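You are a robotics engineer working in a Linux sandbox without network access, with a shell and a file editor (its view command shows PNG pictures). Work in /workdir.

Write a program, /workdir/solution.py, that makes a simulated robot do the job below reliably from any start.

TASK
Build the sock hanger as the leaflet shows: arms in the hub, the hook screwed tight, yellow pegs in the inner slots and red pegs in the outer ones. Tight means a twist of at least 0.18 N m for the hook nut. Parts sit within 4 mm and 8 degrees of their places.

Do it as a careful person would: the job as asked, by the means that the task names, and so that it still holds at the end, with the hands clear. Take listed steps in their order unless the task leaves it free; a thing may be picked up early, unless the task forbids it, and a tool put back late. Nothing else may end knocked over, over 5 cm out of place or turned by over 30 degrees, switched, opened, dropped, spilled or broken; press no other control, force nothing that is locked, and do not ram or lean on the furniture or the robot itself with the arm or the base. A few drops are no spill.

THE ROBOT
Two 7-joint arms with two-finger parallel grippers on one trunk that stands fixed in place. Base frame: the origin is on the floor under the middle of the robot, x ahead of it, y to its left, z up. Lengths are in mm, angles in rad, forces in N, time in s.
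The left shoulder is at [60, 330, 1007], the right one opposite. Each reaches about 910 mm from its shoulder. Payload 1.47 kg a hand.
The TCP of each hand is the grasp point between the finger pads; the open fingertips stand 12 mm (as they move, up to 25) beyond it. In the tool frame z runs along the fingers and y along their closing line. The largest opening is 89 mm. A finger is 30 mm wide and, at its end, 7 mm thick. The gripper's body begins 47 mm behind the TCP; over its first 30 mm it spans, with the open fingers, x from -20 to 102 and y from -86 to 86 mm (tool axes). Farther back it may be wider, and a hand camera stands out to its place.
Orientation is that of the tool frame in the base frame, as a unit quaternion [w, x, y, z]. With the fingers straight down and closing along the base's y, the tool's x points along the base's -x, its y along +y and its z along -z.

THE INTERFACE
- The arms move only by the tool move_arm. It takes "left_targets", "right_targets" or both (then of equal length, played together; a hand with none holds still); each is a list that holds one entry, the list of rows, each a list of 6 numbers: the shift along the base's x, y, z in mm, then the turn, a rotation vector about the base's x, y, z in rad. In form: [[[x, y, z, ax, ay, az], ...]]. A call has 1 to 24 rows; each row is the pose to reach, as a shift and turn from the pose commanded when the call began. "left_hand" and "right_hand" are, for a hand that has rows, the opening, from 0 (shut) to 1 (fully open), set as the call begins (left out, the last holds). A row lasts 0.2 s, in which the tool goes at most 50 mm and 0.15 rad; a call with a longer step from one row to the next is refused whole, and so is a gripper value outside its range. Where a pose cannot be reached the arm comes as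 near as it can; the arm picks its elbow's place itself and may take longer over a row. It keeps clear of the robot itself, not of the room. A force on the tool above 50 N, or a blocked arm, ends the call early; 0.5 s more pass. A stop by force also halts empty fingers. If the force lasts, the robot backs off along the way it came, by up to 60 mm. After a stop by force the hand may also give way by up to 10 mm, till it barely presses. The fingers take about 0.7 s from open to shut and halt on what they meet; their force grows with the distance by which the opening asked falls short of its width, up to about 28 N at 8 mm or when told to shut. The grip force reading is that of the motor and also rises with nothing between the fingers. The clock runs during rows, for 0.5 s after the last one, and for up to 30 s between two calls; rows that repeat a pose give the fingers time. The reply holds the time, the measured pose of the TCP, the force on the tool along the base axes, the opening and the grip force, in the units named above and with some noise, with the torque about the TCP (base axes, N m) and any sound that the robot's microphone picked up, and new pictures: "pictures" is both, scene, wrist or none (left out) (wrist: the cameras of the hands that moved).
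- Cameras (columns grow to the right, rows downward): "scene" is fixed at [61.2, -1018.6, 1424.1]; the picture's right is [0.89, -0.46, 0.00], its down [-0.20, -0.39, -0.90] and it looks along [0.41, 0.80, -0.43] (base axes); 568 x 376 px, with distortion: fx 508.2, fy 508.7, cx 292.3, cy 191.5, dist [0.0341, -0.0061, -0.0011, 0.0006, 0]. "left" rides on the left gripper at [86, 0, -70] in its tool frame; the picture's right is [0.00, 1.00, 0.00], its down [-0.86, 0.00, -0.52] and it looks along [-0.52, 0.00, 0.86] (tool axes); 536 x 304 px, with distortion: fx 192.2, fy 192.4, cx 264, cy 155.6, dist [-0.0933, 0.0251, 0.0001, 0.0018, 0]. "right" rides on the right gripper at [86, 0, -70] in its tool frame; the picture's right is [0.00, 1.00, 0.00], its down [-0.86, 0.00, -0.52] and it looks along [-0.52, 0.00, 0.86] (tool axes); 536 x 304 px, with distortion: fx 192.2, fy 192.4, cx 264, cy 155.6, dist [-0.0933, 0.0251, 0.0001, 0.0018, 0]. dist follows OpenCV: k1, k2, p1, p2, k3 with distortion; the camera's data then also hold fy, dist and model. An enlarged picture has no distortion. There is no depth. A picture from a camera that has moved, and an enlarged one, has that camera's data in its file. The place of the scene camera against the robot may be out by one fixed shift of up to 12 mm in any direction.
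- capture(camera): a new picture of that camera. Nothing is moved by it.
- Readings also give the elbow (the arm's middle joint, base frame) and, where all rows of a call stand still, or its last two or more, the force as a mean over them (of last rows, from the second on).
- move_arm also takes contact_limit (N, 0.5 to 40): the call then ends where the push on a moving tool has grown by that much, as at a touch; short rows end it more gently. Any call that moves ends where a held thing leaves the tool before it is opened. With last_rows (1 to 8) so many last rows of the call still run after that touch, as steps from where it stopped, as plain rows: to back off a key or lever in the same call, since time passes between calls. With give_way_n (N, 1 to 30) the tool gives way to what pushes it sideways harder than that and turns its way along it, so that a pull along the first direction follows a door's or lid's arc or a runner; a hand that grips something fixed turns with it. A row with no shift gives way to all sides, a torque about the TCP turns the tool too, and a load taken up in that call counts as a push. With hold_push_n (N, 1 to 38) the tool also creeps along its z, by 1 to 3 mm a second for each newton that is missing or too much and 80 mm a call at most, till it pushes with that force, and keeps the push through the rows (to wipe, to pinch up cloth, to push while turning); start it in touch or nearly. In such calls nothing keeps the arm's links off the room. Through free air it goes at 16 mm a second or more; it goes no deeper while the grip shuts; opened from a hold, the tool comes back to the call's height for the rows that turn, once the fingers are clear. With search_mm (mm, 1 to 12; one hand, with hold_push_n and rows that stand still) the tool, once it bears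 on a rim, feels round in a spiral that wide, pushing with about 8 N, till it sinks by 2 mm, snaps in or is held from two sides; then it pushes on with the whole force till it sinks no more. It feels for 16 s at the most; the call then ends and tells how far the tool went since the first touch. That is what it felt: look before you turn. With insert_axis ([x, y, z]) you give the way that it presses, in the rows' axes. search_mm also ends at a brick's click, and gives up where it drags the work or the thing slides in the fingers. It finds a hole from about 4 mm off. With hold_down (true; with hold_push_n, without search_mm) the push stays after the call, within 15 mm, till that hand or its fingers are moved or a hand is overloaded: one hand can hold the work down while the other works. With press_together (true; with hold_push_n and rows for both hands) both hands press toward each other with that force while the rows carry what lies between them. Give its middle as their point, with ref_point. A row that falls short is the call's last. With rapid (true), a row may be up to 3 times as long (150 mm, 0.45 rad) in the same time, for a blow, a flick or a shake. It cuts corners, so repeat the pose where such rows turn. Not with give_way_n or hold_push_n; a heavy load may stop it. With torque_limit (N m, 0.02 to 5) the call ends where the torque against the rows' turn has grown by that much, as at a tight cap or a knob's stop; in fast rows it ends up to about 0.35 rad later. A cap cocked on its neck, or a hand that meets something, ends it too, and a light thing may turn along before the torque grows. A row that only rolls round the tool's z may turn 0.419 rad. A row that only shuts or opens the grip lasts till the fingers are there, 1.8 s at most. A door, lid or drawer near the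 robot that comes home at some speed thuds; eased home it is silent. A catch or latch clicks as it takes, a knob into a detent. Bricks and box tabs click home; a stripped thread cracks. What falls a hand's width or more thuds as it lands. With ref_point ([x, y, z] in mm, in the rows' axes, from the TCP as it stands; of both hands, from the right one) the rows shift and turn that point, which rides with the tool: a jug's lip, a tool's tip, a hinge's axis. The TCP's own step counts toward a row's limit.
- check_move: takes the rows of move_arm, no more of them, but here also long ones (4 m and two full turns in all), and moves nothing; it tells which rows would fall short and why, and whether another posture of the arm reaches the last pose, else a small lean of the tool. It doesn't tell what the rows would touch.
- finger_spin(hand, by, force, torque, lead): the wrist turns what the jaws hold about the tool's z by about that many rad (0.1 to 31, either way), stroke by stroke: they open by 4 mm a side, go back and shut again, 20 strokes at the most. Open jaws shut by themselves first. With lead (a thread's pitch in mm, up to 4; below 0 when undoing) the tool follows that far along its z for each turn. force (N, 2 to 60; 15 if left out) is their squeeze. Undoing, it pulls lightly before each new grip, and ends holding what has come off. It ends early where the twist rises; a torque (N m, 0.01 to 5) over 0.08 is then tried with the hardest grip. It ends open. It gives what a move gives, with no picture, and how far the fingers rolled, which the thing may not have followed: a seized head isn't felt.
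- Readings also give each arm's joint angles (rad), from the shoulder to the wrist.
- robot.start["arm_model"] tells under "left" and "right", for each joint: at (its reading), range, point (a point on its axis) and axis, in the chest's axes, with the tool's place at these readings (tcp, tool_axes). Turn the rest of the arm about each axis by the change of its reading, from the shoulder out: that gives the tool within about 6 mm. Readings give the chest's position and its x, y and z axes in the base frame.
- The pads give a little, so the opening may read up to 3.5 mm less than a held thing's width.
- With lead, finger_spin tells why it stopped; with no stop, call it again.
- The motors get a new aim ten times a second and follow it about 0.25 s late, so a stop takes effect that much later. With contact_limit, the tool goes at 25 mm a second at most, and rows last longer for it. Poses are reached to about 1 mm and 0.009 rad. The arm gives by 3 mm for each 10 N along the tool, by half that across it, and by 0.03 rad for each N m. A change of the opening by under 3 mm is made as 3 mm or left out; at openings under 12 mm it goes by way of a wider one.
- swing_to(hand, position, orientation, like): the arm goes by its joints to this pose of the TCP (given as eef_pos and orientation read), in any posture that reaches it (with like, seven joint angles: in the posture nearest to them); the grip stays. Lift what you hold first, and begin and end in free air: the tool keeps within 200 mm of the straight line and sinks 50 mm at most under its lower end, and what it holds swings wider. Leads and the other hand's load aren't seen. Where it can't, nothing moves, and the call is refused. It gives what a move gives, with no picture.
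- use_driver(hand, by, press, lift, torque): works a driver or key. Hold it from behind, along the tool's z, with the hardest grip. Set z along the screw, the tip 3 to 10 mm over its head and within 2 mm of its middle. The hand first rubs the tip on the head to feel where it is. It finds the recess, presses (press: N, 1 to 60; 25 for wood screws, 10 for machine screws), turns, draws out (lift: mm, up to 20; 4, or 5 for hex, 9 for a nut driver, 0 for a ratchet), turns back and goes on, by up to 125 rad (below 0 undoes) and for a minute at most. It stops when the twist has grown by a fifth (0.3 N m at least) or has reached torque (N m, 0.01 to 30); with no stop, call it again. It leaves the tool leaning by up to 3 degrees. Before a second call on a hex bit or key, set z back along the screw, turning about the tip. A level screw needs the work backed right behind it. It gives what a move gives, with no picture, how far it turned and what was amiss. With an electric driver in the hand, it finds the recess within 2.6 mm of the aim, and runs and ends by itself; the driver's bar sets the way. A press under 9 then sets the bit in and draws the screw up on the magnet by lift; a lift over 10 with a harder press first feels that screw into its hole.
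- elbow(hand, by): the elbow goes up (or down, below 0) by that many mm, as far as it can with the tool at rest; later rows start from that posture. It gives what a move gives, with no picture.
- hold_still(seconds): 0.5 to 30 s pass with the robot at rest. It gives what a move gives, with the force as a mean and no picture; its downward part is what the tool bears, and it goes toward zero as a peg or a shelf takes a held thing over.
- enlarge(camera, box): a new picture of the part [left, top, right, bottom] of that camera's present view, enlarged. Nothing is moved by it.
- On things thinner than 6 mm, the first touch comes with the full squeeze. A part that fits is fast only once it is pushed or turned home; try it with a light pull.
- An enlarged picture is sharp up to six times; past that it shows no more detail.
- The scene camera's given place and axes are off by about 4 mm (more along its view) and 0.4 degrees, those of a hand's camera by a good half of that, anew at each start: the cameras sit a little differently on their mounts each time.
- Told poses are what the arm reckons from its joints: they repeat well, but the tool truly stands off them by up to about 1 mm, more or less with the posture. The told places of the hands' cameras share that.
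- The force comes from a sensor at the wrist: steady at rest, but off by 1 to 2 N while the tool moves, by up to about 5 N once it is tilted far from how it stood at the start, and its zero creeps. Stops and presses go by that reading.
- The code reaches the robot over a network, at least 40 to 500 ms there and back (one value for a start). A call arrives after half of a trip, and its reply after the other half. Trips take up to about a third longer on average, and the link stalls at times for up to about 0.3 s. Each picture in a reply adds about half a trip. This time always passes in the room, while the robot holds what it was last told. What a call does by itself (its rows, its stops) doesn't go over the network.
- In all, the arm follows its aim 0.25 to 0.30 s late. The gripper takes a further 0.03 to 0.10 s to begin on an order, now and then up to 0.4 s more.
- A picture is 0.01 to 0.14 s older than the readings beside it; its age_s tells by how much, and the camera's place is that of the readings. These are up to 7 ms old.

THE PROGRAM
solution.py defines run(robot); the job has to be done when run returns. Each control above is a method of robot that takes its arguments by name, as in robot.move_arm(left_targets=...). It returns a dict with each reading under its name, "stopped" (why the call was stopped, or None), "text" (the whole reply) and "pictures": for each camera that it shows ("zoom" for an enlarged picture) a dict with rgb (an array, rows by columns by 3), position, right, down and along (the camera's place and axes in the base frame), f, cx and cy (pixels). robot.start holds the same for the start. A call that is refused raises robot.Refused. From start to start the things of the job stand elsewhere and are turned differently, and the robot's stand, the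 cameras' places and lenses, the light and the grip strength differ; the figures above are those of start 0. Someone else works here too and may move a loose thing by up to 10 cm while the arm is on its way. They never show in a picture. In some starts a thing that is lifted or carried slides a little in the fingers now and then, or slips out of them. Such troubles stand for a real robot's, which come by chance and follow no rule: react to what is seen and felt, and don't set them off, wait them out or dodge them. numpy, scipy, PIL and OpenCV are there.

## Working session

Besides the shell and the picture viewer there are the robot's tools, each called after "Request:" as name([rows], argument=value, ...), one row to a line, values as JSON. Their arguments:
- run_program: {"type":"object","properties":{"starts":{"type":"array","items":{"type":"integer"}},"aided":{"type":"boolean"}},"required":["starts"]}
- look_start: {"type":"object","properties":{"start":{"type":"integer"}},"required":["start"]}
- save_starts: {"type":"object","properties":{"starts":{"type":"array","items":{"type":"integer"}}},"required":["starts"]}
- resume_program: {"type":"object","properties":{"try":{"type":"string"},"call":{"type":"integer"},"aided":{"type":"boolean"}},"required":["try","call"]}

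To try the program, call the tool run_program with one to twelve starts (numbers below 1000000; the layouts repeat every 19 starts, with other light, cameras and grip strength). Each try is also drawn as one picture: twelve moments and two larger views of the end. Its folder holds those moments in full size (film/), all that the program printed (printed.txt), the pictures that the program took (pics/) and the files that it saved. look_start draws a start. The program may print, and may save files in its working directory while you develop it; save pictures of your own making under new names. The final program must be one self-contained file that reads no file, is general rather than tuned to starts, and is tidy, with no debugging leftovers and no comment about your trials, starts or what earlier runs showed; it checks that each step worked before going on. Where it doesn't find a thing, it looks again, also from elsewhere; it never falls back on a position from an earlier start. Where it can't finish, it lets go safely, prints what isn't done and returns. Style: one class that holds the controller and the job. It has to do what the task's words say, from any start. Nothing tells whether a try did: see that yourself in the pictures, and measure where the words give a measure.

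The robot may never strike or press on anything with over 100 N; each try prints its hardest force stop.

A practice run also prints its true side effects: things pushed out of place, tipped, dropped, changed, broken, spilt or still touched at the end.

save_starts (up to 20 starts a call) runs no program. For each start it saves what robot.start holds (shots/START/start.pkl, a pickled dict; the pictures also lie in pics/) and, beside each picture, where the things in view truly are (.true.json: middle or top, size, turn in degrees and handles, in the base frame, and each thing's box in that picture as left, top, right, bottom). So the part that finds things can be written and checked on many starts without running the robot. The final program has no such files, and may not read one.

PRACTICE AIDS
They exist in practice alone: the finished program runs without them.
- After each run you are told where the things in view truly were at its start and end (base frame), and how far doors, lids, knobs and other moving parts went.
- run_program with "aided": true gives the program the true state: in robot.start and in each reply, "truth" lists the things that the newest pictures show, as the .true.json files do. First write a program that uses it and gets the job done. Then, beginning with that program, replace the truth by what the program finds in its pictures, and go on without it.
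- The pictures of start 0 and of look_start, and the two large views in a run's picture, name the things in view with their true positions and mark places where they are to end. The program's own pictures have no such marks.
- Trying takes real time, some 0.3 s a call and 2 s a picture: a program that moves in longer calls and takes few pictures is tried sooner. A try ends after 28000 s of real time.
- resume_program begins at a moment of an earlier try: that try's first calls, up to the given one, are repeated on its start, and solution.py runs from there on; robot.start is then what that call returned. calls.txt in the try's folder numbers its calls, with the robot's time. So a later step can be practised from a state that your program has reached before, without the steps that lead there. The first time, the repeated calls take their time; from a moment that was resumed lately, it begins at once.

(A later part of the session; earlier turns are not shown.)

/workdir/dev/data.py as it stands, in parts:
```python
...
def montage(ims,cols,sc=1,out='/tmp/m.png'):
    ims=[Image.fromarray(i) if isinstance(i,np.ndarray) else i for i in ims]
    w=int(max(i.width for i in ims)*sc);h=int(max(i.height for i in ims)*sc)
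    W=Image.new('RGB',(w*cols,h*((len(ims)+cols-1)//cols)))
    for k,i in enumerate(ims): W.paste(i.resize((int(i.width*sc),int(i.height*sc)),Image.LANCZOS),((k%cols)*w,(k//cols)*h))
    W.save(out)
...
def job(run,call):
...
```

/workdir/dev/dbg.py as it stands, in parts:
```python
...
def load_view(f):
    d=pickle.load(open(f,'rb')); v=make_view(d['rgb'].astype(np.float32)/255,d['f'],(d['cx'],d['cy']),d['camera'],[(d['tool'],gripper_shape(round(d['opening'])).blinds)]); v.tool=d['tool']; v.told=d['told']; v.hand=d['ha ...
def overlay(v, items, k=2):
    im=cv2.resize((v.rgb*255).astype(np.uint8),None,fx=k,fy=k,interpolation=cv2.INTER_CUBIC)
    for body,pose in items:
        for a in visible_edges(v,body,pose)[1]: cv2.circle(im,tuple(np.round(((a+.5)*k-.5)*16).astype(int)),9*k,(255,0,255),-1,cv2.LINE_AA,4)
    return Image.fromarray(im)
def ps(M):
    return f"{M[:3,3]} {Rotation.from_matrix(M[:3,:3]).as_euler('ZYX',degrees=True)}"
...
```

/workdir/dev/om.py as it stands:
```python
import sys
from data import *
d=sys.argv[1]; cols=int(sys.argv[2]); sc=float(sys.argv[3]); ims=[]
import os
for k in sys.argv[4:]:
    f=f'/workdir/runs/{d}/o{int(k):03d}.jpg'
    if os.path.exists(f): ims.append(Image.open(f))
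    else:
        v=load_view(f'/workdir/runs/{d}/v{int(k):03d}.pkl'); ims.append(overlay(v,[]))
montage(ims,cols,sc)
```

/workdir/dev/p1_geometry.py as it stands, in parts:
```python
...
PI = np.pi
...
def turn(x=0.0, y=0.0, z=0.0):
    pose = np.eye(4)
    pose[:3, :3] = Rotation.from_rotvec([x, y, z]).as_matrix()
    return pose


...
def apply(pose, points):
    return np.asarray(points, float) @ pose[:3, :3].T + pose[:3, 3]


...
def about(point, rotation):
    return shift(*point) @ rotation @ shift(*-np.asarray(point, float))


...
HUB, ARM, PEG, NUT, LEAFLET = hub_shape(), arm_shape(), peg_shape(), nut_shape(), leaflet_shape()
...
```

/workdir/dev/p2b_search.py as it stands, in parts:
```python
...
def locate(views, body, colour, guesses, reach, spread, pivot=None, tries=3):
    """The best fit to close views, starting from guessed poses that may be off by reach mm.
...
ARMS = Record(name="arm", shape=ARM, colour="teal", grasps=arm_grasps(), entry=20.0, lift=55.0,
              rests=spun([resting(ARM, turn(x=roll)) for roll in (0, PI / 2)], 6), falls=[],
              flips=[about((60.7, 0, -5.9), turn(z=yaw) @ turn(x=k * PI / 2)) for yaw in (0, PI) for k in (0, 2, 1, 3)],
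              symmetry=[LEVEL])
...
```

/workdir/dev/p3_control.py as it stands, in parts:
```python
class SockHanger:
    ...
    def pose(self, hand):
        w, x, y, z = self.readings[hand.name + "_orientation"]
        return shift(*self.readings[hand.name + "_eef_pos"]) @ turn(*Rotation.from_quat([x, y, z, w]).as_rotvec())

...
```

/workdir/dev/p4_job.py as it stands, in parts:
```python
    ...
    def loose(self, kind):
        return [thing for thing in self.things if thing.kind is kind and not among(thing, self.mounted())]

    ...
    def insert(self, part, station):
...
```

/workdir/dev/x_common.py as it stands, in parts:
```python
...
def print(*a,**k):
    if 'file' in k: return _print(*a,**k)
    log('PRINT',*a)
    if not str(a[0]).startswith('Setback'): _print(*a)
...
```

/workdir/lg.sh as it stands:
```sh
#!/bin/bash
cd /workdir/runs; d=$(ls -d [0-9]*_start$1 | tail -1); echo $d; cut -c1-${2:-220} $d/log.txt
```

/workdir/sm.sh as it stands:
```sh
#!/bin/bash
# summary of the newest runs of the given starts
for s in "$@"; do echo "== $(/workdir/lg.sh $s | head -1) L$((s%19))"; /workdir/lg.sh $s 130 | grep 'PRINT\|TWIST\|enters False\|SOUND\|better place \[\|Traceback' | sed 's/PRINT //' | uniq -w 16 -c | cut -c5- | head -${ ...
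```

Request:
run_program(starts=[33,34,35,36,37,38])

```text
start 33: the program ran to its end; ended at 1342 s after 750 calls; force stops 0; side effects: none; picture: runs/022_start33/film.png
truly, at the start (base frame, mm): sock hanger hub middle [491.0, 281.0, 798.0], turned -145.0 degrees; hanger arm middle [320.0, 508.0, 758.0], turned -93.0 degrees; hanger peg middle [327.0, -118.0, 784.0], turned -91.0 degrees; hanger peg middle [329.0, -14.0, 784.0], turned -91.0 degrees; hanger arm middle [411.0, 396.0, 755.0], turned 16.0 degrees; hanger peg middle [401.0, -171.0, 784.0], turned -91.0 degrees; hanger peg middle [326.0, -170.0, 784.0], turned -91.0 degrees; hanger arm middle [398.0, 488.0, 758.0], turned -111.0 degrees; hanger peg middle [403.0, -67.0, 784.0], turned -91.0 degrees; hanger peg middle [402.0, -119.0, 784.0], turned -91.0 degrees; hanger arm middle [519.0, 426.0, 755.0], turned 114.0 degrees; hanger peg middle [328.0, -66.0, 784.0], turned -91.0 degrees; hanger peg middle [404.0, -15.0, 784.0], turned -91.0 degrees; hook nut middle [507.0, -173.0, 773.0], turned 150.0 degrees; hanger peg board middle [417.0, -93.0, 758.0], turned -91.0 degrees; yellow plug middle [624.0, -117.0, 754.0], turned -90.0 degrees
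truly, at the end (base frame, mm): sock hanger hub middle [495.0, 285.0, 798.0], turned -145.0 degrees; hanger arm middle [435.0, 243.0, 835.0], turned -145.0 degrees; hanger peg middle [436.0, 245.0, 821.0], turned -145.0 degrees; hanger peg middle [400.0, 220.0, 821.0], turned -146.0 degrees; hanger arm middle [556.0, 326.0, 835.0], turned 35.0 degrees; hanger peg middle [456.0, 344.0, 821.0], turned 124.0 degrees; hanger peg middle [431.0, 381.0, 821.0], turned -55.0 degrees; hanger arm middle [537.0, 225.0, 835.0], turned -55.0 degrees; hanger peg middle [536.0, 226.0, 821.0], turned -55.0 degrees; hanger peg middle [590.0, 350.0, 821.0], turned 34.0 degrees; hanger arm middle [455.0, 345.0, 835.0], turned 124.0 degrees; hanger peg middle [554.0, 325.0, 821.0], turned 33.0 degrees; hanger peg middle [562.0, 189.0, 821.0], turned -55.0 degrees; hook nut middle [495.0, 285.0, 887.0], turned 30.0 degrees; hanger arm board middle [420.0, 504.0, 748.0], turned -93.0 degrees
The sock hanger is built.

start 34: the program ran to its end; ended at 1331 s after 724 calls; force stops 0; side effects: none; picture: runs/022_start34/film.png
truly, at the start (base frame, mm): sock hanger hub middle [503.0, 219.0, 798.0], turned -70.0 degrees; hanger arm middle [415.0, 399.0, 753.0], turned -17.0 degrees; hanger peg middle [379.0, -122.0, 784.0], turned -92.0 degrees; hanger peg middle [384.0, -18.0, 784.0], turned -92.0 degrees; hanger arm middle [356.0, 580.0, 755.0], turned 123.0 degrees; hanger peg middle [452.0, -177.0, 784.0], turned -92.0 degrees; hanger peg middle [377.0, -174.0, 784.0], turned -92.0 degrees; hanger arm middle [590.0, 535.0, 755.0], turned 96.0 degrees; hanger peg middle [456.0, -74.0, 784.0], turned -92.0 degrees; hanger peg middle [454.0, -125.0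, 784.0], turned -92.0 degrees; hanger arm middle [526.0, 548.0, 755.0], turned -89.0 degrees; hanger peg middle [381.0, -70.0, 784.0], turned -92.0 degrees; hanger peg middle [458.0, -22.0, 784.0], turned -92.0 degrees; hook nut middle [594.0, 63.0, 756.0], turned 94.0 degrees; hanger peg board middle [470.0, -100.0, 758.0], turned -92.0 degrees; yellow plug middle [674.0, -159.0, 754.0], turned -90.0 degrees
truly, at the end (base frame, mm): sock hanger hub middle [501.0, 224.0, 798.0], turned -47.0 degrees; hanger arm middle [554.0, 273.0, 835.0], turned 43.0 degrees; hanger peg middle [448.0, 175.0, 821.0], turned -138.0 degrees; hanger peg middle [422.0, 309.0, 821.0], turned -47.0 degrees; hanger arm middle [550.0, 170.0, 835.0], turned -47.0 degrees; hanger peg middle [452.0, 276.0, 821.0], turned 133.0 degrees; hanger peg middle [585.0, 302.0, 821.0], turned 43.0 degrees; hanger arm middle [451.0, 278.0, 835.0], turned 133.0 degrees; hanger peg middle [553.0, 272.0, 821.0], turned 42.0 degrees; hanger peg middle [579.0, 139.0, 821.0], turned -47.0 degrees; hanger arm middle [447.0, 174.0, 835.0], turned -137.0 degrees; hanger peg middle [549.0, 172.0, 821.0], turned -48.0 degrees; hanger peg middle [416.0, 145.0, 821.0], turned -138.0 degrees; hook nut middle [501.0, 224.0, 887.0], turned 38.0 degrees; hanger arm board middle [463.0, 517.0, 748.0], turned -89.0 degrees
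The sock hanger is built.

start 35: the program ran to its end; ended at 1297 s after 808 calls; force stops 0; side effects: none; picture: runs/022_start35/film.png
truly, at the start (base frame, mm): sock hanger hub middle [527.0, 149.0, 798.0], turned -70.0 degrees; hanger arm middle [332.0, 352.0, 749.0], turned 97.0 degrees; hanger peg middle [375.0, -198.0, 784.0], turned -97.0 degrees; hanger peg middle [387.0, -95.0, 784.0], turned -97.0 degrees; hanger arm middle [608.0, 367.0, 752.0], turned 6.0 degrees; hanger peg middle [443.0, -258.0, 784.0], turned -97.0 degrees; hanger peg middle [369.0, -250.0, 784.0], turned -97.0 degrees; hanger arm middle [369.0, 516.0, 754.0], turned -159.0 degrees; hanger peg middle [455.0, -155.0, 784.0], turned -97.0 degrees; hanger peg middle [449.0, -207.0, 784.0], turned -97.0 degrees; hanger arm middle [518.0, 386.0, 758.0], turned 93.0 degrees; hanger peg middle [381.0, -146.0, 784.0], turned -97.0 degrees; hanger peg middle [461.0, -103.0, 784.0], turned -97.0 degrees; hook nut middle [576.0, -89.0, 771.0], turned 97.0 degrees; hanger peg board middle [467.0, -182.0, 758.0], turned -97.0 degrees
truly, at the end (base frame, mm): sock hanger hub middle [528.0, 146.0, 798.0], turned -70.0 degrees; hanger arm middle [554.0, 77.0, 835.0], turned -70.0 degrees; hanger peg middle [461.0, 121.0, 821.0], turned -160.0 degrees; hanger peg middle [568.0, 37.0, 821.0], turned 110.0 degrees; hanger arm middle [597.0, 171.0, 835.0], turned 21.0 degrees; hanger peg middle [554.0, 78.0, 821.0], turned -70.0 degrees; hanger peg middle [637.0, 186.0, 821.0], turned 21.0 degrees; hanger arm middle [460.0, 121.0, 835.0], turned -160.0 degrees; hanger peg middle [595.0, 170.0, 821.0], turned 20.0 degrees; hanger peg middle [489.0, 254.0, 821.0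], turned 109.0 degrees; hanger arm middle [504.0, 215.0, 835.0], turned 110.0 degrees; hanger peg middle [504.0, 213.0, 821.0], turned 110.0 degrees; hanger peg middle [420.0, 106.0, 821.0], turned -160.0 degrees; hook nut middle [528.0, 146.0, 887.0], turned 15.0 degrees; hanger arm board middle [469.0, 470.0, 748.0], turned -88.0 degrees
The sock hanger is built.

start 36: the program ran to its end; ended at 1324 s after 796 calls; force stops 0; side effects: none; picture: runs/022_start36/film.png
truly, at the start (base frame, mm): sock hanger hub middle [628.0, 262.0, 798.0], turned 28.0 degrees; hanger arm middle [653.0, 542.0, 758.0], turned -174.0 degrees; hanger peg middle [487.0, -30.0, 784.0], turned -89.0 degrees; hanger peg middle [486.0, 74.0, 784.0], turned -89.0 degrees; hanger arm middle [589.0, 490.0, 755.0], turned -9.0 degrees; hanger peg middle [562.0, -81.0, 784.0], turned -89.0 degrees; hanger peg middle [487.0, -82.0, 784.0], turned -89.0 degrees; hanger arm middle [565.0, 664.0, 755.0], turned 96.0 degrees; hanger peg middle [561.0, 23.0, 784.0], turned -89.0 degrees; hanger peg middle [562.0, -29.0, 784.0], turned -89.0 degrees; hanger arm middle [671.0, 632.0, 755.0], turned 125.0 degrees; hanger peg middle [486.0, 22.0, 784.0], turned -89.0 degrees; hanger peg middle [561.0, 75.0, 784.0], turned -89.0 degrees; hook nut middle [715.0, 42.0, 768.0], turned 33.0 degrees; hanger peg board middle [576.0, -3.0, 758.0], turned -89.0 degrees; yellow plug middle [774.0, -109.0, 754.0], turned -90.0 degrees
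truly, at the end (base frame, mm): sock hanger hub middle [627.0, 263.0, 798.0], turned 30.0 degrees; hanger arm middle [590.0, 326.0, 835.0], turned 121.0 degrees; hanger peg middle [565.0, 228.0, 821.0], turned -149.0 degrees; hanger peg middle [726.0, 322.0, 821.0], turned 31.0 degrees; hanger arm middle [690.0, 300.0, 835.0], turned 31.0 degrees; hanger peg middle [663.0, 202.0, 821.0], turned -59.0 degrees; hanger peg middle [686.0, 163.0, 821.0], turned -59.0 degrees; hanger arm middle [664.0, 200.0, 835.0], turned -60.0 degrees; hanger peg middle [688.0, 300.0, 821.0], turned 30.0 degrees; hanger peg middle [568.0, 363.0, 821.0], turned 121.0 degrees; hanger arm middle [564.0, 227.0, 835.0], turned -149.0 degrees; hanger peg middle [591.0, 325.0, 821.0], turned 121.0 degrees; hanger peg middle [527.0, 206.0, 821.0], turned -149.0 degrees; hook nut middle [627.0, 263.0, 887.0], turned 25.0 degrees
The sock hanger is built.

start 37: the program ran to its end; ended at 1153 s after 711 calls; force stops 0; side effects: none; picture: runs/022_start37/film.png
truly, at the start (base frame, mm): sock hanger hub middle [655.0, 249.0, 798.0], turned -171.0 degrees; hanger arm middle [405.0, 449.0, 750.0], turned 97.0 degrees; hanger peg middle [480.0, -103.0, 784.0], turned -83.0 degrees; hanger peg middle [469.0, 0.0, 784.0], turned -83.0 degrees; hanger arm middle [550.0, 577.0, 755.0], turned -53.0 degrees; hanger peg middle [561.0, -146.0, 784.0], turned -83.0 degrees; hanger peg middle [486.0, -155.0, 784.0], turned -83.0 degrees; hanger arm middle [711.0, 480.0, 752.0], turned 49.0 degrees; hanger peg middle [549.0, -43.0, 784.0], turned -83.0 degrees; hanger peg middle [555.0, -94.0, 784.0], turned -83.0 degrees; hanger arm middle [616.0, 436.0, 756.0], turned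 -111.0 degrees; hanger peg middle [475.0, -51.0, 784.0], turned -83.0 degrees; hanger peg middle [543.0, 9.0, 784.0], turned -83.0 degrees; hook nut middle [670.0, -104.0, 773.0], turned 172.0 degrees; hanger peg board middle [567.0, -67.0, 758.0], turned -83.0 degrees; yellow plug middle [774.0, -117.0, 754.0], turned -90.0 degrees
truly, at the end (base frame, mm): sock hanger hub middle [658.0, 249.0, 798.0], turned -169.0 degrees; hanger arm middle [672.0, 178.0, 835.0], turned -79.0 degrees; hanger peg middle [588.0, 236.0, 821.0], turned -169.0 degrees; hanger peg middle [772.0, 271.0, 821.0], turned -169.0 degrees; hanger arm middle [730.0, 263.0, 835.0], turned 11.0 degrees; hanger peg middle [644.0, 319.0, 821.0], turned -79.0 degrees; hanger peg middle [636.0, 363.0, 821.0], turned 102.0 degrees; hanger arm middle [586.0, 235.0, 835.0], turned -169.0 degrees; hanger peg middle [672.0, 179.0, 821.0], turned -79.0 degrees; hanger peg middle [544.0, 227.0, 821.0], turned -169.0 degrees; hanger arm middle [644.0, 321.0, 835.0], turned 101.0 degrees; hanger peg middle [729.0, 262.0, 821.0], turned -169.0 degrees; hanger peg middle [681.0, 136.0, 821.0], turned -78.0 degrees; hook nut middle [658.0, 249.0, 887.0], turned 66.0 degrees
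The sock hanger is built.

start 38: the program ran to its end; ended at 1173 s after 688 calls; force stops 0; side effects: none; picture: runs/022_start38/film.png
truly, at the start (base frame, mm): sock hanger hub middle [621.0, 136.0, 798.0], turned -176.0 degrees; hanger arm middle [493.0, 258.0, 750.0], turned 173.0 degrees; hanger peg middle [465.0, -267.0, 784.0], turned -88.0 degrees; hanger peg middle [462.0, -163.0, 784.0], turned -88.0 degrees; hanger arm middle [630.0, 477.0, 755.0], turned -97.0 degrees; hanger peg middle [542.0, -316.0, 784.0], turned -88.0 degrees; hanger peg middle [467.0, -319.0, 784.0], turned -88.0 degrees; hanger arm middle [575.0, 388.0, 758.0], turned -86.0 degrees; hanger peg middle [538.0, -212.0, 784.0], turned -88.0 degrees; hanger peg middle [540.0, -264.0, 784.0], turned -88.0 degrees; hanger arm middle [735.0, 337.0, 754.0], turned 97.0 degrees; hanger peg middle [464.0, -215.0, 784.0], turned -88.0 degrees; hanger peg middle [537.0, -160.0, 784.0], turned -88.0 degrees; hook nut middle [724.0, -219.0, 765.0], turned -89.0 degrees; hanger peg board middle [554.0, -238.0, 758.0], turned -88.0 degrees
truly, at the end (base frame, mm): sock hanger hub middle [508.0, 43.0, 798.0], turned -176.0 degrees; hanger arm middle [580.0, 48.0, 835.0], turned 4.0 degrees; hanger peg middle [513.0, -29.0, 821.0], turned -87.0 degrees; hanger peg middle [623.0, 51.0, 821.0], turned 5.0 degrees; hanger arm middle [513.0, -30.0, 835.0], turned -85.0 degrees; hanger peg middle [435.0, 38.0, 821.0], turned -176.0 degrees; hanger peg middle [499.0, 158.0, 821.0], turned -86.0 degrees; hanger arm middle [502.0, 115.0, 835.0], turned 94.0 degrees; hanger peg middle [578.0, 48.0, 821.0], turned 4.0 degrees; hanger peg middle [517.0, -73.0, 821.0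], turned 94.0 degrees; hanger arm middle [434.0, 38.0, 835.0], turned -176.0 degrees; hanger peg middle [502.0, 114.0, 821.0], turned 94.0 degrees; hanger peg middle [391.0, 34.0, 821.0], turned -176.0 degrees; hook nut middle [508.0, 43.0, 887.0], turned -1.0 degrees
The sock hanger is built.
```

```bash
cd /workdir && N=14 ./sm.sh 33 34 35 36 37 38; ls runs/022_start33 | grep -v "^[vo][0-9]\|^state" ; cat runs/022_start33/printed.txt | head -5
```

```text
== 022_start33 L14
  1 Setback 1: the fingers did not close well on the arm
  1 Setback 2: the arm has to be looked for
  1   TWIST 0.28 5
  1 The sock hanger is built.
== 022_start34 L15
  1 better place [504.41 219.34 844.24] [43.76  0.    0.  ] [0.19]
  1 Setback 1: there is no way to bring the hook nut to its place
  1   TWIST 0.32 7
  1 The sock hanger is built.
== 022_start35 L16
  1 Setback 1: there is no way to bring the arm to its place
  1 Setback 2: the fingers did not close well on the arm
  1 Setback 3: a part is not seen in its place
  1   TWIST 0.34 8
  1 The sock hanger is built.
== 022_start36 L17
  1 Setback 1: the arm has to be looked for
  1 Setback 2: the hook nut has to be looked for
  1 Setback 3: the hook nut has to be looked for
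  1   TWIST 0.33 6
  1 The sock hanger is built.
== 022_start37 L18
  1   TWIST 0.35 7
  1 The sock hanger is built.
== 022_start38 L0
  1 better place [515.53  45.72 844.49] [3.77 0.   0.  ] [4.35]
  1   TWIST 0.28 6
  1 The sock hanger is built.
calls.txt
film
film.png
log.txt
pics
printed.txt
solution.py
The sock hanger is built.
```

View /workdir/runs/022_start35/film.png

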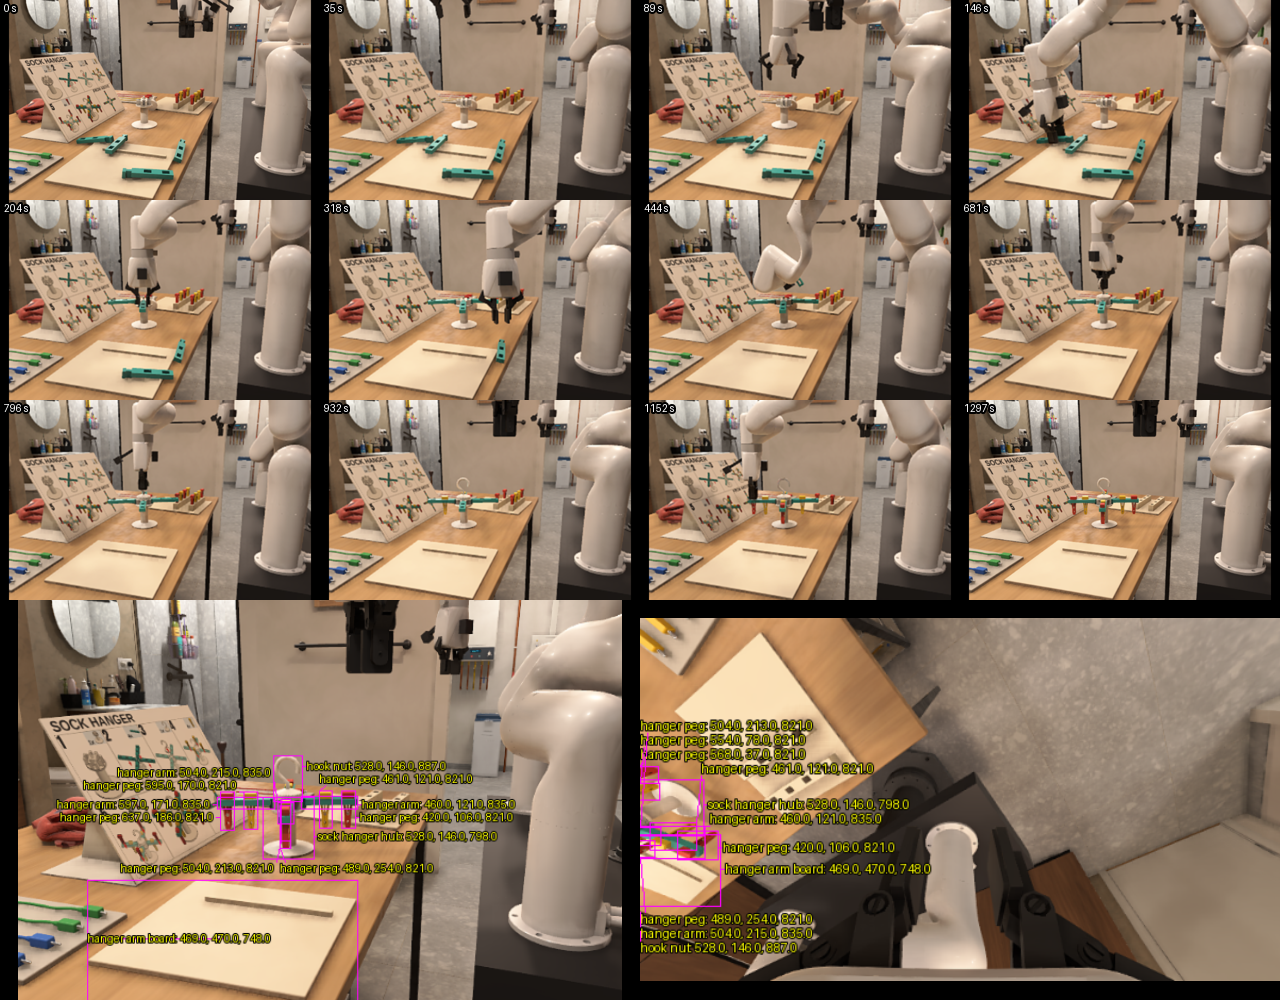

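```bash
cd /workdir && ./lg.sh 33 200 | grep -B12 -A3 "Setback" | cut -c1-190 | head -60
```

```text
  enters True dz 0.2 [ 0.3 -0.2 -0.6]
    loc sight None v[42] s=0.77 n=165 d=[0.2 0.4 0.2] [ 0.  -0.  -0.3]
    loc sight None v[43] s=0.77 n=246 d=[0.1 0.1 0. ] [ 0.1 -0.   0. ]
    loc confirm teal v[44] s=0.89 n=139 d=[0.3 0.4 1.4] [-1.5 -1.4 -0.1]
  MOUNTED arm [ 0.19 -0.46  1.43] [-0.06  2.04 -0.26]
STEP call 133 t 222.4 mounted 2 hub [491.5  282.03 844.24] [35.15  0.    0.  ]
    loc inspect teal v[45, 46] s=0.92 n=308 d=[-1.9 -0.1  3.5] [ 0.1 -0.2  2.9]
    loc inspect teal v[45, 46] s=0.92 n=308 d=[-0. -0.  0.] [ 0.  0. -0.]
    loc inspect teal v[45, 46] s=0.92 n=308 d=[-0. -0.  0.] [ 0.  0. -0.]
  plan arm [('left', [52.0, 0.0, 15.0], [0.0, 0.0, -1.0], 0.2, 0.0), ('left', [52.0, 0.0, 15.0], [0.0, 0.0, -1.0], 0.1, 0.0)] 0.1s call 139
    loc seize teal v[47] s=0.91 n=143 d=[-0.2 -0.1 -0.4] [-0.   0.3 -0. ]
    loc seize teal v[48] s=0.24 n=128 d=[ 1.5  2.7 -3. ] [ 1.3  0.5 -0.7]
PRINT Setback 1: the fingers did not close well on the arm
STOCK call 149
    loc view_hanger None v[49, 50] s=0.90 n=1134 d=[ 0.1  0.3 -0.3] [ 0.1 -0.1 -0. ]
    loc audit teal v[49, 50] s=0.95 n=259 d=[0.2 0.1 0.7] [-0.6  1.9 -0.1]
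--
    loc check_load teal v[57] s=0.89 n=123 d=[-0.  -0.  -0.1] [-0.  0.  0.]
    loc check_load teal v[57] s=0.77 n=118 d=[-0.2 -0.1 -0.3] [-0.1  0.1  0. ]
    loc sight None v[58] s=0.86 n=353 d=[-0.1 -0.4  0.1] [ 0.1 -0.   0.1]
  enters True dz 0.7 [-0.3 -0.5  2.1]
    loc sight None v[59] s=0.86 n=336 d=[ 0.6  0.3 -0.1] [ 0.1 -0.  -0. ]
    loc sight None v[60] s=0.86 n=346 d=[0.  0.3 0. ] [ 0.1 -0.1 -0. ]
    loc confirm teal v[61] s=0.94 n=134 d=[-0.7 -0.1  1. ] [ 1.2 -1.9 -0.1]
  MOUNTED arm [ 0.65 -0.35  0.98] [-0.11  2.2   0.09]
STEP call 186 t 311.1 mounted 3 hub [492.08 282.5  844.24] [35.14  0.    0.  ]
    loc inspect teal v[62, 63] s=0.61 n=320 d=[ 2.9  9.5 -4.7] [-1.1  0.4 -0.5]
    loc inspect teal v[62, 63] s=0.62 n=320 d=[ 0. -0. -0.] [ 0. -0.  0.]
    loc inspect teal v[62, 63] s=0.62 n=320 d=[-0.  0. -0.] [-0. -0. -0.]
PRINT Setback 2: the arm has to be looked for
STOCK call 192
    loc view_hanger None v[64, 65] s=0.91 n=1436 d=[ 0.2  0.3 -0.4] [ 0.  -0.1 -0. ]
    loc audit teal v[64, 65] s=0.93 n=274 d=[0.2 0.1 1.1] [-0.6  1.9 -0.1]
```

```bash
cd /workdir && ./lg.sh 35 200 | grep -B9 -A6 "Setback" | cut -c1-190 | head -70
```

```text
    loc inspect teal v[48, 49] s=0.56 n=280 d=[ 6.5  1.  -1.6] [ 1.1 11.9 -1.4]
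    loc inspect teal v[48, 49] s=0.58 n=241 d=[-1.2  0.  -4.8] [-0.1  0.7  0. ]
  plan arm None 1.0s call 144
  plan arm None 0.9s call 144
  plan arm None 0.9s call 144
  plan arm None 0.9s call 144
  plan arm None 0.9s call 144
better place None [0.5]
  hub now [526.8  150.   844.44] [20.6  0.   0. ]
PRINT Setback 1: there is no way to bring the arm to its place
STOCK call 144
    loc view_hanger None v[50, 51] s=0.85 n=1133 d=[ 0.4  0.4 -0.9] [0.1 0.  0. ]
    loc audit teal v[50, 51] s=0.91 n=256 d=[ 0.2  0.4 -1.2] [ 0.5  1.9 -0.3]
    loc audit teal v[50, 51] s=0.92 n=276 d=[-0.1  0.5 -0.7] [-2.1  1.1 -0.3]
    loc audit teal v[50, 51] s=0.07 n=266 d=[ 3.9  1.9 -1.6] [-0.2  0.3  0.6]
    loc audit teal v[50, 51] s=0.11 n=269 d=[ 1.9  0.8 -2.2] [ 1.7  0.8 -0.6]
--
    loc confirm teal v[62] s=0.91 n=132 d=[-1.   0.1 -0.7] [ 0.7 -1.4 -0.2]
  MOUNTED arm [ 0.93 -0.44 -0.73] [-0.21  1.55 -0.19]
STEP call 182 t 274.6 mounted 3 hub [527.26 150.   844.44] [20.68  0.    0.  ]
    loc inspect teal v[63, 64] s=0.47 n=261 d=[-0.5  0.1  2.9] [-1.  5.  7.]
    loc inspect teal v[63, 64] s=0.55 n=265 d=[1.7 0.3 4.4] [-0.4  0.1  0.2]
    loc inspect teal v[63, 64] s=0.55 n=265 d=[-0.  0.  0.] [ 0.1  0.1 -0. ]
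  plan arm [('left', [45.0, -21.0, -6.0], [0.0, 1.0, 0.0], 0.2, 0.3), ('right', [102.0, 0.0, 15.0], [0.0, 0.0, -1.0], 0.7, 0.0), ('right', [102.0, 0.0, 15.0], [0.0, 0.0, -1.0], 1.7, 0.0)] 0.
    loc seize teal v[65] s=0.50 n=115 d=[-0.3 -0.7 -0.4] [ 0.2 -1.1 -0.5]
    stop 194 stopped in row 12 (left hand): the force on the tool changed by as much as was asked; the commanded 
PRINT Setback 2: the fingers did not close well on the arm
STOCK call 196
    loc view_hanger None v[66, 67] s=0.86 n=1434 d=[ 0.   0.6 -1.1] [ 0.1 -0.1 -0. ]
    loc audit teal v[66, 67] s=0.91 n=260 d=[ 0.3  0.4 -1.1] [ 0.4  1.9 -0.2]
    loc audit teal v[66, 67] s=0.94 n=283 d=[-0.2  0.6 -1.4] [-2.   1.3 -0.3]
    loc audit teal v[66, 67] s=0.93 n=289 d=[-1.2  0.2 -2.3] [ 1.8 -1.  -0. ]
    loc audit teal v[66, 67] s=0.10 n=258 d=[ 0.8  0.4 -0.4] [0.2 0.3 1.2]
--
    loc sight None v[81] s=0.71 n=130 d=[ 0.5 -0.3  0.2] [-0.1 -0.1  0.1]
    loc confirm teal v[82] s=0.54 n=122 d=[-1.1  3.2 -2.3] [ 1.4  1.6 -0.2]
  MOUNTED arm [-3.41  0.14 -2.26] [-0.23  1.85 -1.08]
STEP call 254 t 384.2 mounted 4 hub [528.98 149.07 844.44] [20.41  0.    0.  ]
    loc view_hanger None v[83, 84] s=0.80 n=1697 d=[-1.4  1.3 -0.7] [0.2 0.  0.3]
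    loc audit teal v[83, 84] s=0.89 n=259 d=[ 0.1  0.3 -0.4] [ 0.5  2.  -0.3]
    loc audit teal v[83, 84] s=0.88 n=294 d=[ 0.2 -0.   1. ] [-2.3  1.  -0.3]
    loc audit teal v[83, 84] s=0.91 n=291 d=[-1.   0.2 -1.2] [ 2.  -1.2 -0.1]
    loc audit teal v[83, 84] s=0.91 n=263 d=[ 0.1 -0.2 -5. ] [ 2.4  2.7 -0.3]
PRINT Setback 3: a part is not seen in its place
STOCK call 263
    loc view_hanger None v[85, 86] s=0.87 n=1410 d=[-0.2 -0.1 -0.4] [ 0.1 -0.1 -0.1]
    loc audit teal v[85, 86] s=0.93 n=259 d=[0.2 0.2 0.4] [ 0.2  2.2 -0.2]
    loc audit teal v[85, 86] s=0.94 n=276 d=[-0.1  0.5 -0.5] [-2.1  1.1 -0.2]
    loc audit teal v[85, 86] s=0.92 n=291 d=[-0.9  0.2 -1. ] [ 1.8 -1.2 -0.1]
    loc audit teal v[85, 86] s=0.92 n=259 d=[-0.2 -0.3 -6.7] [ 1.9  2.2 -0.2]
```

```bash
cd /workdir/dev && python om.py ../runs/022_start33 3 0.4 47 48 52 62 63 65 && cp /tmp/m.png /tmp/m1.png; python om.py ../runs/022_start35 3 0.4 48 49 63 64 65 71 79 80 81 82 83 84; cd ..; ./lg.sh 35 200 | sed -n '/Setback 2/,/Setback 3/p' | grep -v audit | cut -c1-170; ./lg.sh 35 200 | sed -n '/Setback 3/,/TWIST/p' | grep -v "audit" | cut -c1-170 | head -30
```

```text
PRINT Setback 2: the fingers did not close well on the arm
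STOCK call 196
    loc view_hanger None v[66, 67] s=0.86 n=1434 d=[ 0.   0.6 -1.1] [ 0.1 -0.1 -0. ]
STEP call 202 t 305.5 mounted 3 hub [527.3  150.56 844.44] [20.66  0.    0.  ]
    loc inspect teal v[68, 69] s=0.50 n=279 d=[-2.3  0.2  2. ] [-2.4  3.1 -0.9]
    loc inspect teal v[68, 69] s=0.51 n=279 d=[ 0.  -0.6 -0.2] [-0.   0.1 -0. ]
    loc inspect teal v[68, 69] s=0.52 n=279 d=[ 0.  -0.   0.2] [-0.2 -0.   0. ]
  plan arm [('left', [40.0, 24.0, -6.0], [0.4, -0.9, 0.0], 0.6, 0.3), ('right', [102.0, 0.0, 15.0], [0.0, 0.0, -1.0], 0.9, 0.0), ('right', [102.0, 0.0, 15.0], [0.0, 0.0, 
    loc seize teal v[70] s=0.70 n=135 d=[ 0.2  0.4 -0.3] [ 0.2 -1.3  0.1]
    stop 215 stopped in row 13 (left hand): the force on the tool changed by as much as was asked; the commanded 
    loc seize teal v[71] s=0.84 n=68 d=[-1.9 -0.3 -2. ] [ 2.3 -1.4  0.1]
    loc check_load teal v[72] s=0.90 n=68 d=[-0.5 -0.4 -0.7] [ 1.2  0.2 -0.7]
    loc check_load teal v[72] s=0.93 n=80 d=[-0.5 -0.2 -0.4] [ 1.3  0.3 -0.7]
  plan arm [('left', [40.0, 31.0, -5.0], [0.3, -0.9, -0.0], 0.0, 0.0), ('right', [102.0, 0.0, 15.0], [0.0, 0.0, -1.0], 0.9, 0.0), ('right', [102.0, 0.0, 15.0], [0.0, 0.0,
    loc check_load teal v[73] s=0.82 n=68 d=[ 0.1  0.3 -0. ] [-0.  -0.2 -0. ]
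    loc check_load teal v[73] s=0.84 n=78 d=[-0.2 -0.  -0.2] [ 0.1 -0.3  0.1]
    loc seize teal v[74] s=0.69 n=132 d=[ 0.6 -0.2 -0.6] [ 0.9  0.2 -1.1]
    loc seize teal v[75] s=0.71 n=109 d=[ 0.   0.4 -0.1] [ 1.3 -0.5 -2.1]
    loc check_load teal v[76] s=0.69 n=116 d=[-0.3  0.4 -0.3] [-0.2 -0.2 -0.2]
    loc check_load teal v[76] s=0.73 n=117 d=[-0.2  0.1 -0.7] [ 0.2 -0.4 -0. ]
  plan arm [('right', [103.0, 1.0, 14.0], [-0.0, -0.0, -1.0], 0.0, 0.0), ('right', [103.0, 1.0, 14.0], [-0.0, -0.0, -1.0], 0.0, 0.0)] 0.0s call 240
    loc check_load teal v[77] s=0.72 n=116 d=[-0.1  0.   0.5] [ 0.2 -0.1  0.1]
    loc check_load teal v[77] s=0.72 n=116 d=[-0.1 -0.6 -1.1] [ 0.  -1.   0.4]
    loc check_load teal v[78] s=0.72 n=116 d=[-0.1 -0.1  0.5] [ 0.3 -0.   0.1]
    loc check_load teal v[78] s=0.73 n=116 d=[ 0.  -0.6 -1.3] [-0.1 -1.   0.3]
    loc sight None v[79] s=0.75 n=109 d=[ 1.5 -0.9  0. ] [-0.  -0.1 -0.2]
  enters True dz -0.3 [-0.3  0.1 -0.7]
    loc sight None v[80] s=0.77 n=73 d=[-0.3 -0.2  0.4] [-0.  -0.1 -0.1]
    loc sight None v[81] s=0.71 n=130 d=[ 0.5 -0.3  0.2] [-0.1 -0.1  0.1]
    loc confirm teal v[82] s=0.54 n=122 d=[-1.1  3.2 -2.3] [ 1.4  1.6 -0.2]
  MOUNTED arm [-3.41  0.14 -2.26] [-0.23  1.85 -1.08]
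STEP call 254 t 384.2 mounted 4 hub [528.98 149.07 844.44] [20.41  0.    0.  ]
    loc view_hanger None v[83, 84] s=0.80 n=1697 d=[-1.4  1.3 -0.7] [0.2 0.  0.3]
PRINT Setback 3: a part is not seen in its place
PRINT Setback 3: a part is not seen in its place
STOCK call 263
    loc view_hanger None v[85, 86] s=0.87 n=1410 d=[-0.2 -0.1 -0.4] [ 0.1 -0.1 -0.1]
STEP call 269 t 406.0 mounted 3 hub [527.42 150.26 844.44] [20.63  0.    0.  ]
    loc inspect teal v[87, 88] s=0.92 n=274 d=[-0.2 -0.   0.3] [ 0.1 -1.3  0. ]
    loc inspect teal v[87, 88] s=0.92 n=274 d=[ 0. -0.  0.] [-0.  0.  0.]
    loc inspect teal v[87, 88] s=0.92 n=274 d=[ 0. -0.  0.] [-0.  0.  0.]
  plan arm [('left', [52.0, 0.0, 15.0], [0.0, 0.0, -1.0], 0.0, 0.0), ('left', [52.0, 0.0, 15.0], [0.0, 0.0, -1.0], 0.1, 0.0)] 0.1s call 275
    loc seize teal v[89] s=0.89 n=120 d=[ 0.4 -0.7 -1.4] [-0.5  0.3 -0.1]
    loc seize teal v[90] s=0.78 n=91 d=[ 0.1 -0.4  0. ] [ 0.  -0.4 -0. ]
    loc check_load teal v[91] s=0.71 n=127 d=[ 0.  -0.1 -0. ] [ 0.1 -0.1  0. ]
    loc check_load teal v[91] s=0.82 n=123 d=[-0.1  0.2  0.4] [ 0.3 -0.3  0. ]
  plan arm [('left', [52.0, -0.0, -27.0], [0.0, 0.0, 1.0], 0.0, 0.0), ('right', [102.0, 0.0, 15.0], [0.0, 0.0, -1.0], 0.9, 0.0), ('right', [102.0, 0.0, 15.0], [0.0, 0.0, 
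    loc check_load teal v[92] s=0.73 n=123 d=[0.1 0.7 0.1] [-0.4  0.1 -0.1]
    loc check_load teal v[92] s=0.66 n=127 d=[-0.3 -0.4 -0.3] [ 0.1 -0.  -0. ]
    loc seize teal v[93] s=0.72 n=131 d=[1.1 2.4 0.6] [-0.5 -0.  -0. ]
    loc seize teal v[94] s=0.70 n=106 d=[-0.2 -1.8  0.1] [1.3 0.2 0.9]
    loc check_load teal v[95] s=0.69 n=116 d=[ 0.   0.5 -0. ] [-0.2 -0.   0.1]
    loc check_load teal v[95] s=0.61 n=114 d=[ 0.5 -0.9  0.8] [0.4 0.1 0.5]
  plan arm [('right', [102.0, -1.0, 14.0], [0.0, 0.0, -1.0], 0.0, 0.0), ('right', [102.0, -1.0, 14.0], [0.0, 0.0, -1.0], 0.0, 0.0)] 0.0s call 305
    loc check_load teal v[96] s=0.80 n=116 d=[-0.1  0.1 -0.2] [-0.1 -0.1  0.1]
    loc check_load teal v[96] s=0.71 n=117 d=[-0.1 -0.2 -0.5] [-0.4  0.4  0.1]
    loc check_load teal v[97] s=0.81 n=116 d=[-0.  -0.   0.2] [0.1 0.  0. ]
    loc check_load teal v[97] s=0.71 n=117 d=[-0.1 -0.1 -0.2] [-0.2  0.3  0.1]
    loc sight None v[98] s=0.74 n=111 d=[ 0.9 -0.9  0. ] [-0.1 -0.1 -0.3]
  enters True dz 0.6 [ 0.2 -0.3  1.1]
    loc sight None v[99] s=0.79 n=63 d=[-0.3  0.   0.4] [-0.  -0.1 -0.1]
    loc sight None v[100] s=0.70 n=136 d=[ 0.1 -0.1  0.4] [-0.  -0.1 -0. ]
    loc confirm teal v[101] s=0.84 n=125 d=[-0.2 -0.4  0.1] [ 1.8  0.4 -0.2]
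  MOUNTED arm [ 0.28 -0.35  0.09] [-0.16  1.8   0.23]
```

View /tmp/m1.png

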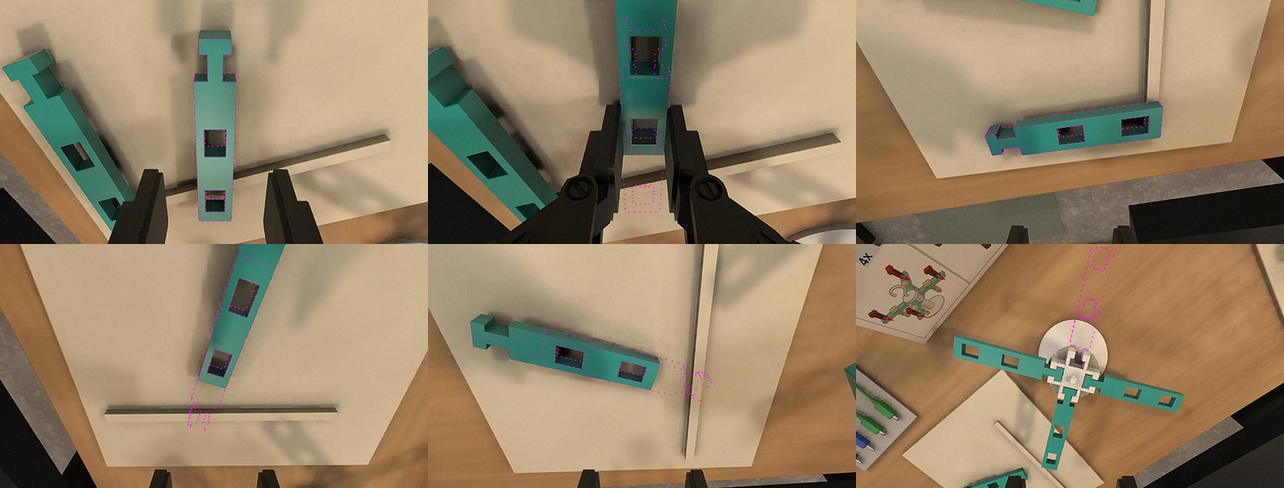

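View /tmp/m.png

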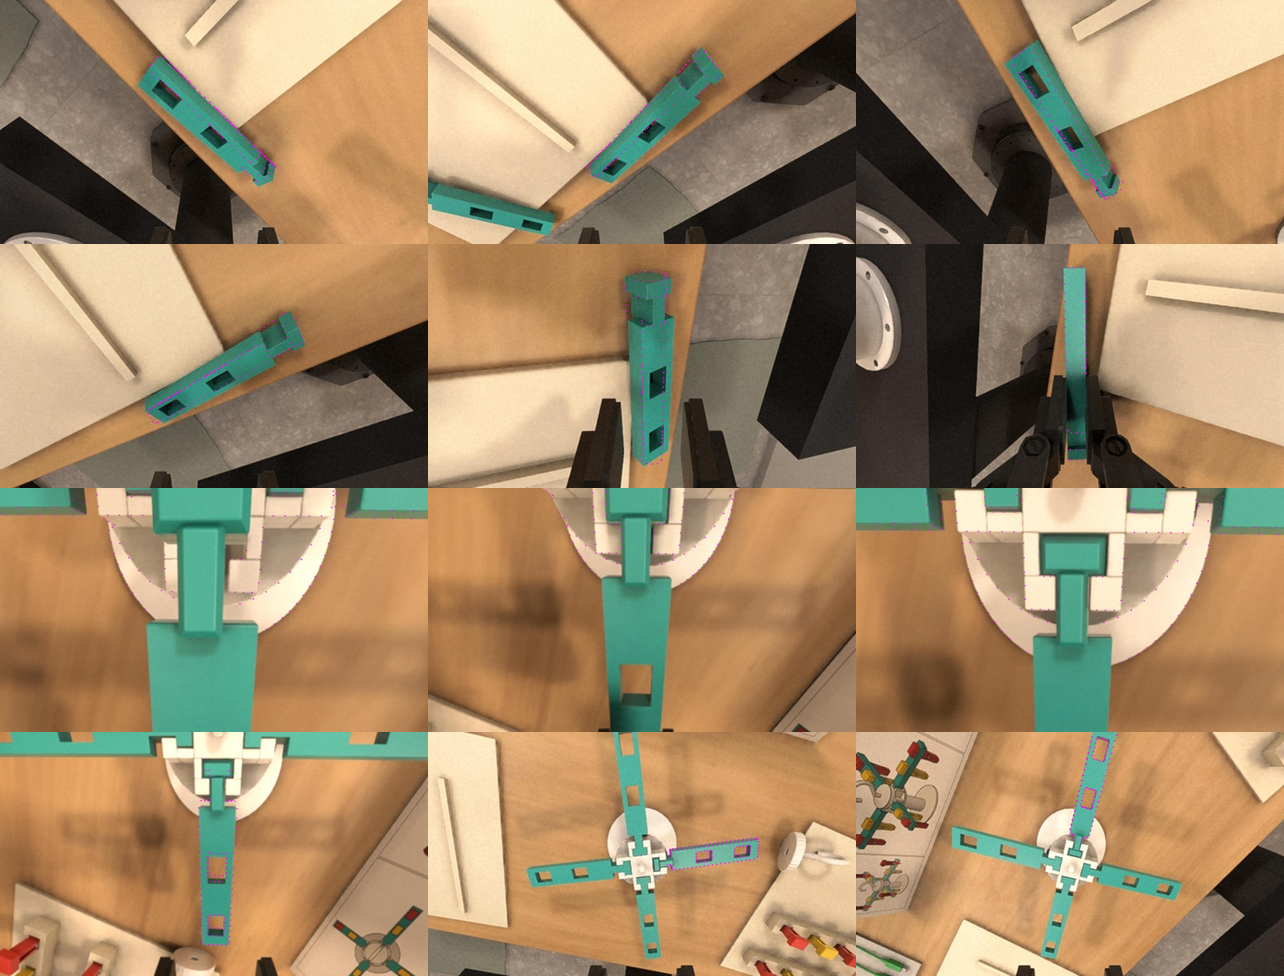

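```bash
cd /workdir/dev && cat > /tmp/t2.py <<'EOF'
import sys; sys.path.insert(0,'/workdir/dev')
from data import *
R='/workdir/runs/022_start35/'
import os
calls=sorted(int(f[6:-4]) for f in os.listdir(R) if f.startswith('state_')); print(calls)
ims=[]
for call,ns in ((144,(48,49)),(182,(63,64)),(202,(68,69))):
    j=job('022_start35',call)
    part=min(j.loose(ARMS),key=lambda p:apply(p.pose,ARM.centre)[0])
    vs=[load_view(R+f'v{n:03d}.pkl') for n in ns]
    print('noted',ps(part.pose))
    t=time.time()
    c=(60.7,0,-5.9)
    g=[part.pose@about(c,turn(z=yaw)@turn(x=k*PI/8)@turn(0,p,q)) for yaw in (0,) for k in range(16) for p in (-.1,0,.1) for q in (-.1,0,.1)]
    r=locate(vs,ARM,'teal',g,22,(10,10,8,.2,.2,.2),None,25)
    print(ps(r.pose),r.score,time.time()-t, apply(r.pose,ARM.centre))
    ims+=[overlay(v,[(ARM,r.pose)]) for v in vs]
montage(ims,2,.6)
EOF
python /tmp/t2.py
```

```text
[75, 108, 138, 144, 151, 182, 196, 202, 254, 263, 269, 321, 330, 381, 503, 537, 572, 608, 649, 687, 723, 761, 800]
noted [346.49 293.52 743.99] [ 95.99   0.37 106.15]
[335.4  292.28 760.76] [ 97.3    2.96 -18.81] 0.8470122871839116 0.6388013362884521 [330.95 352.31 748.21]
noted [346.49 293.52 743.99] [ 95.99   0.37 106.15]
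[335.39 292.21 760.38] [ 97.24   2.82 -18.7 ] 0.869128365406956 0.6287710666656494 [330.98 352.27 747.98]
noted [330.7  290.74 756.88] [ 97.25   2.9  -69.74]
[338.84 293.21 760.96] [102.14   3.34 -11.84] 0.8746483231299852 0.6287319660186768 [328.21 352.3  747.7 ]
```

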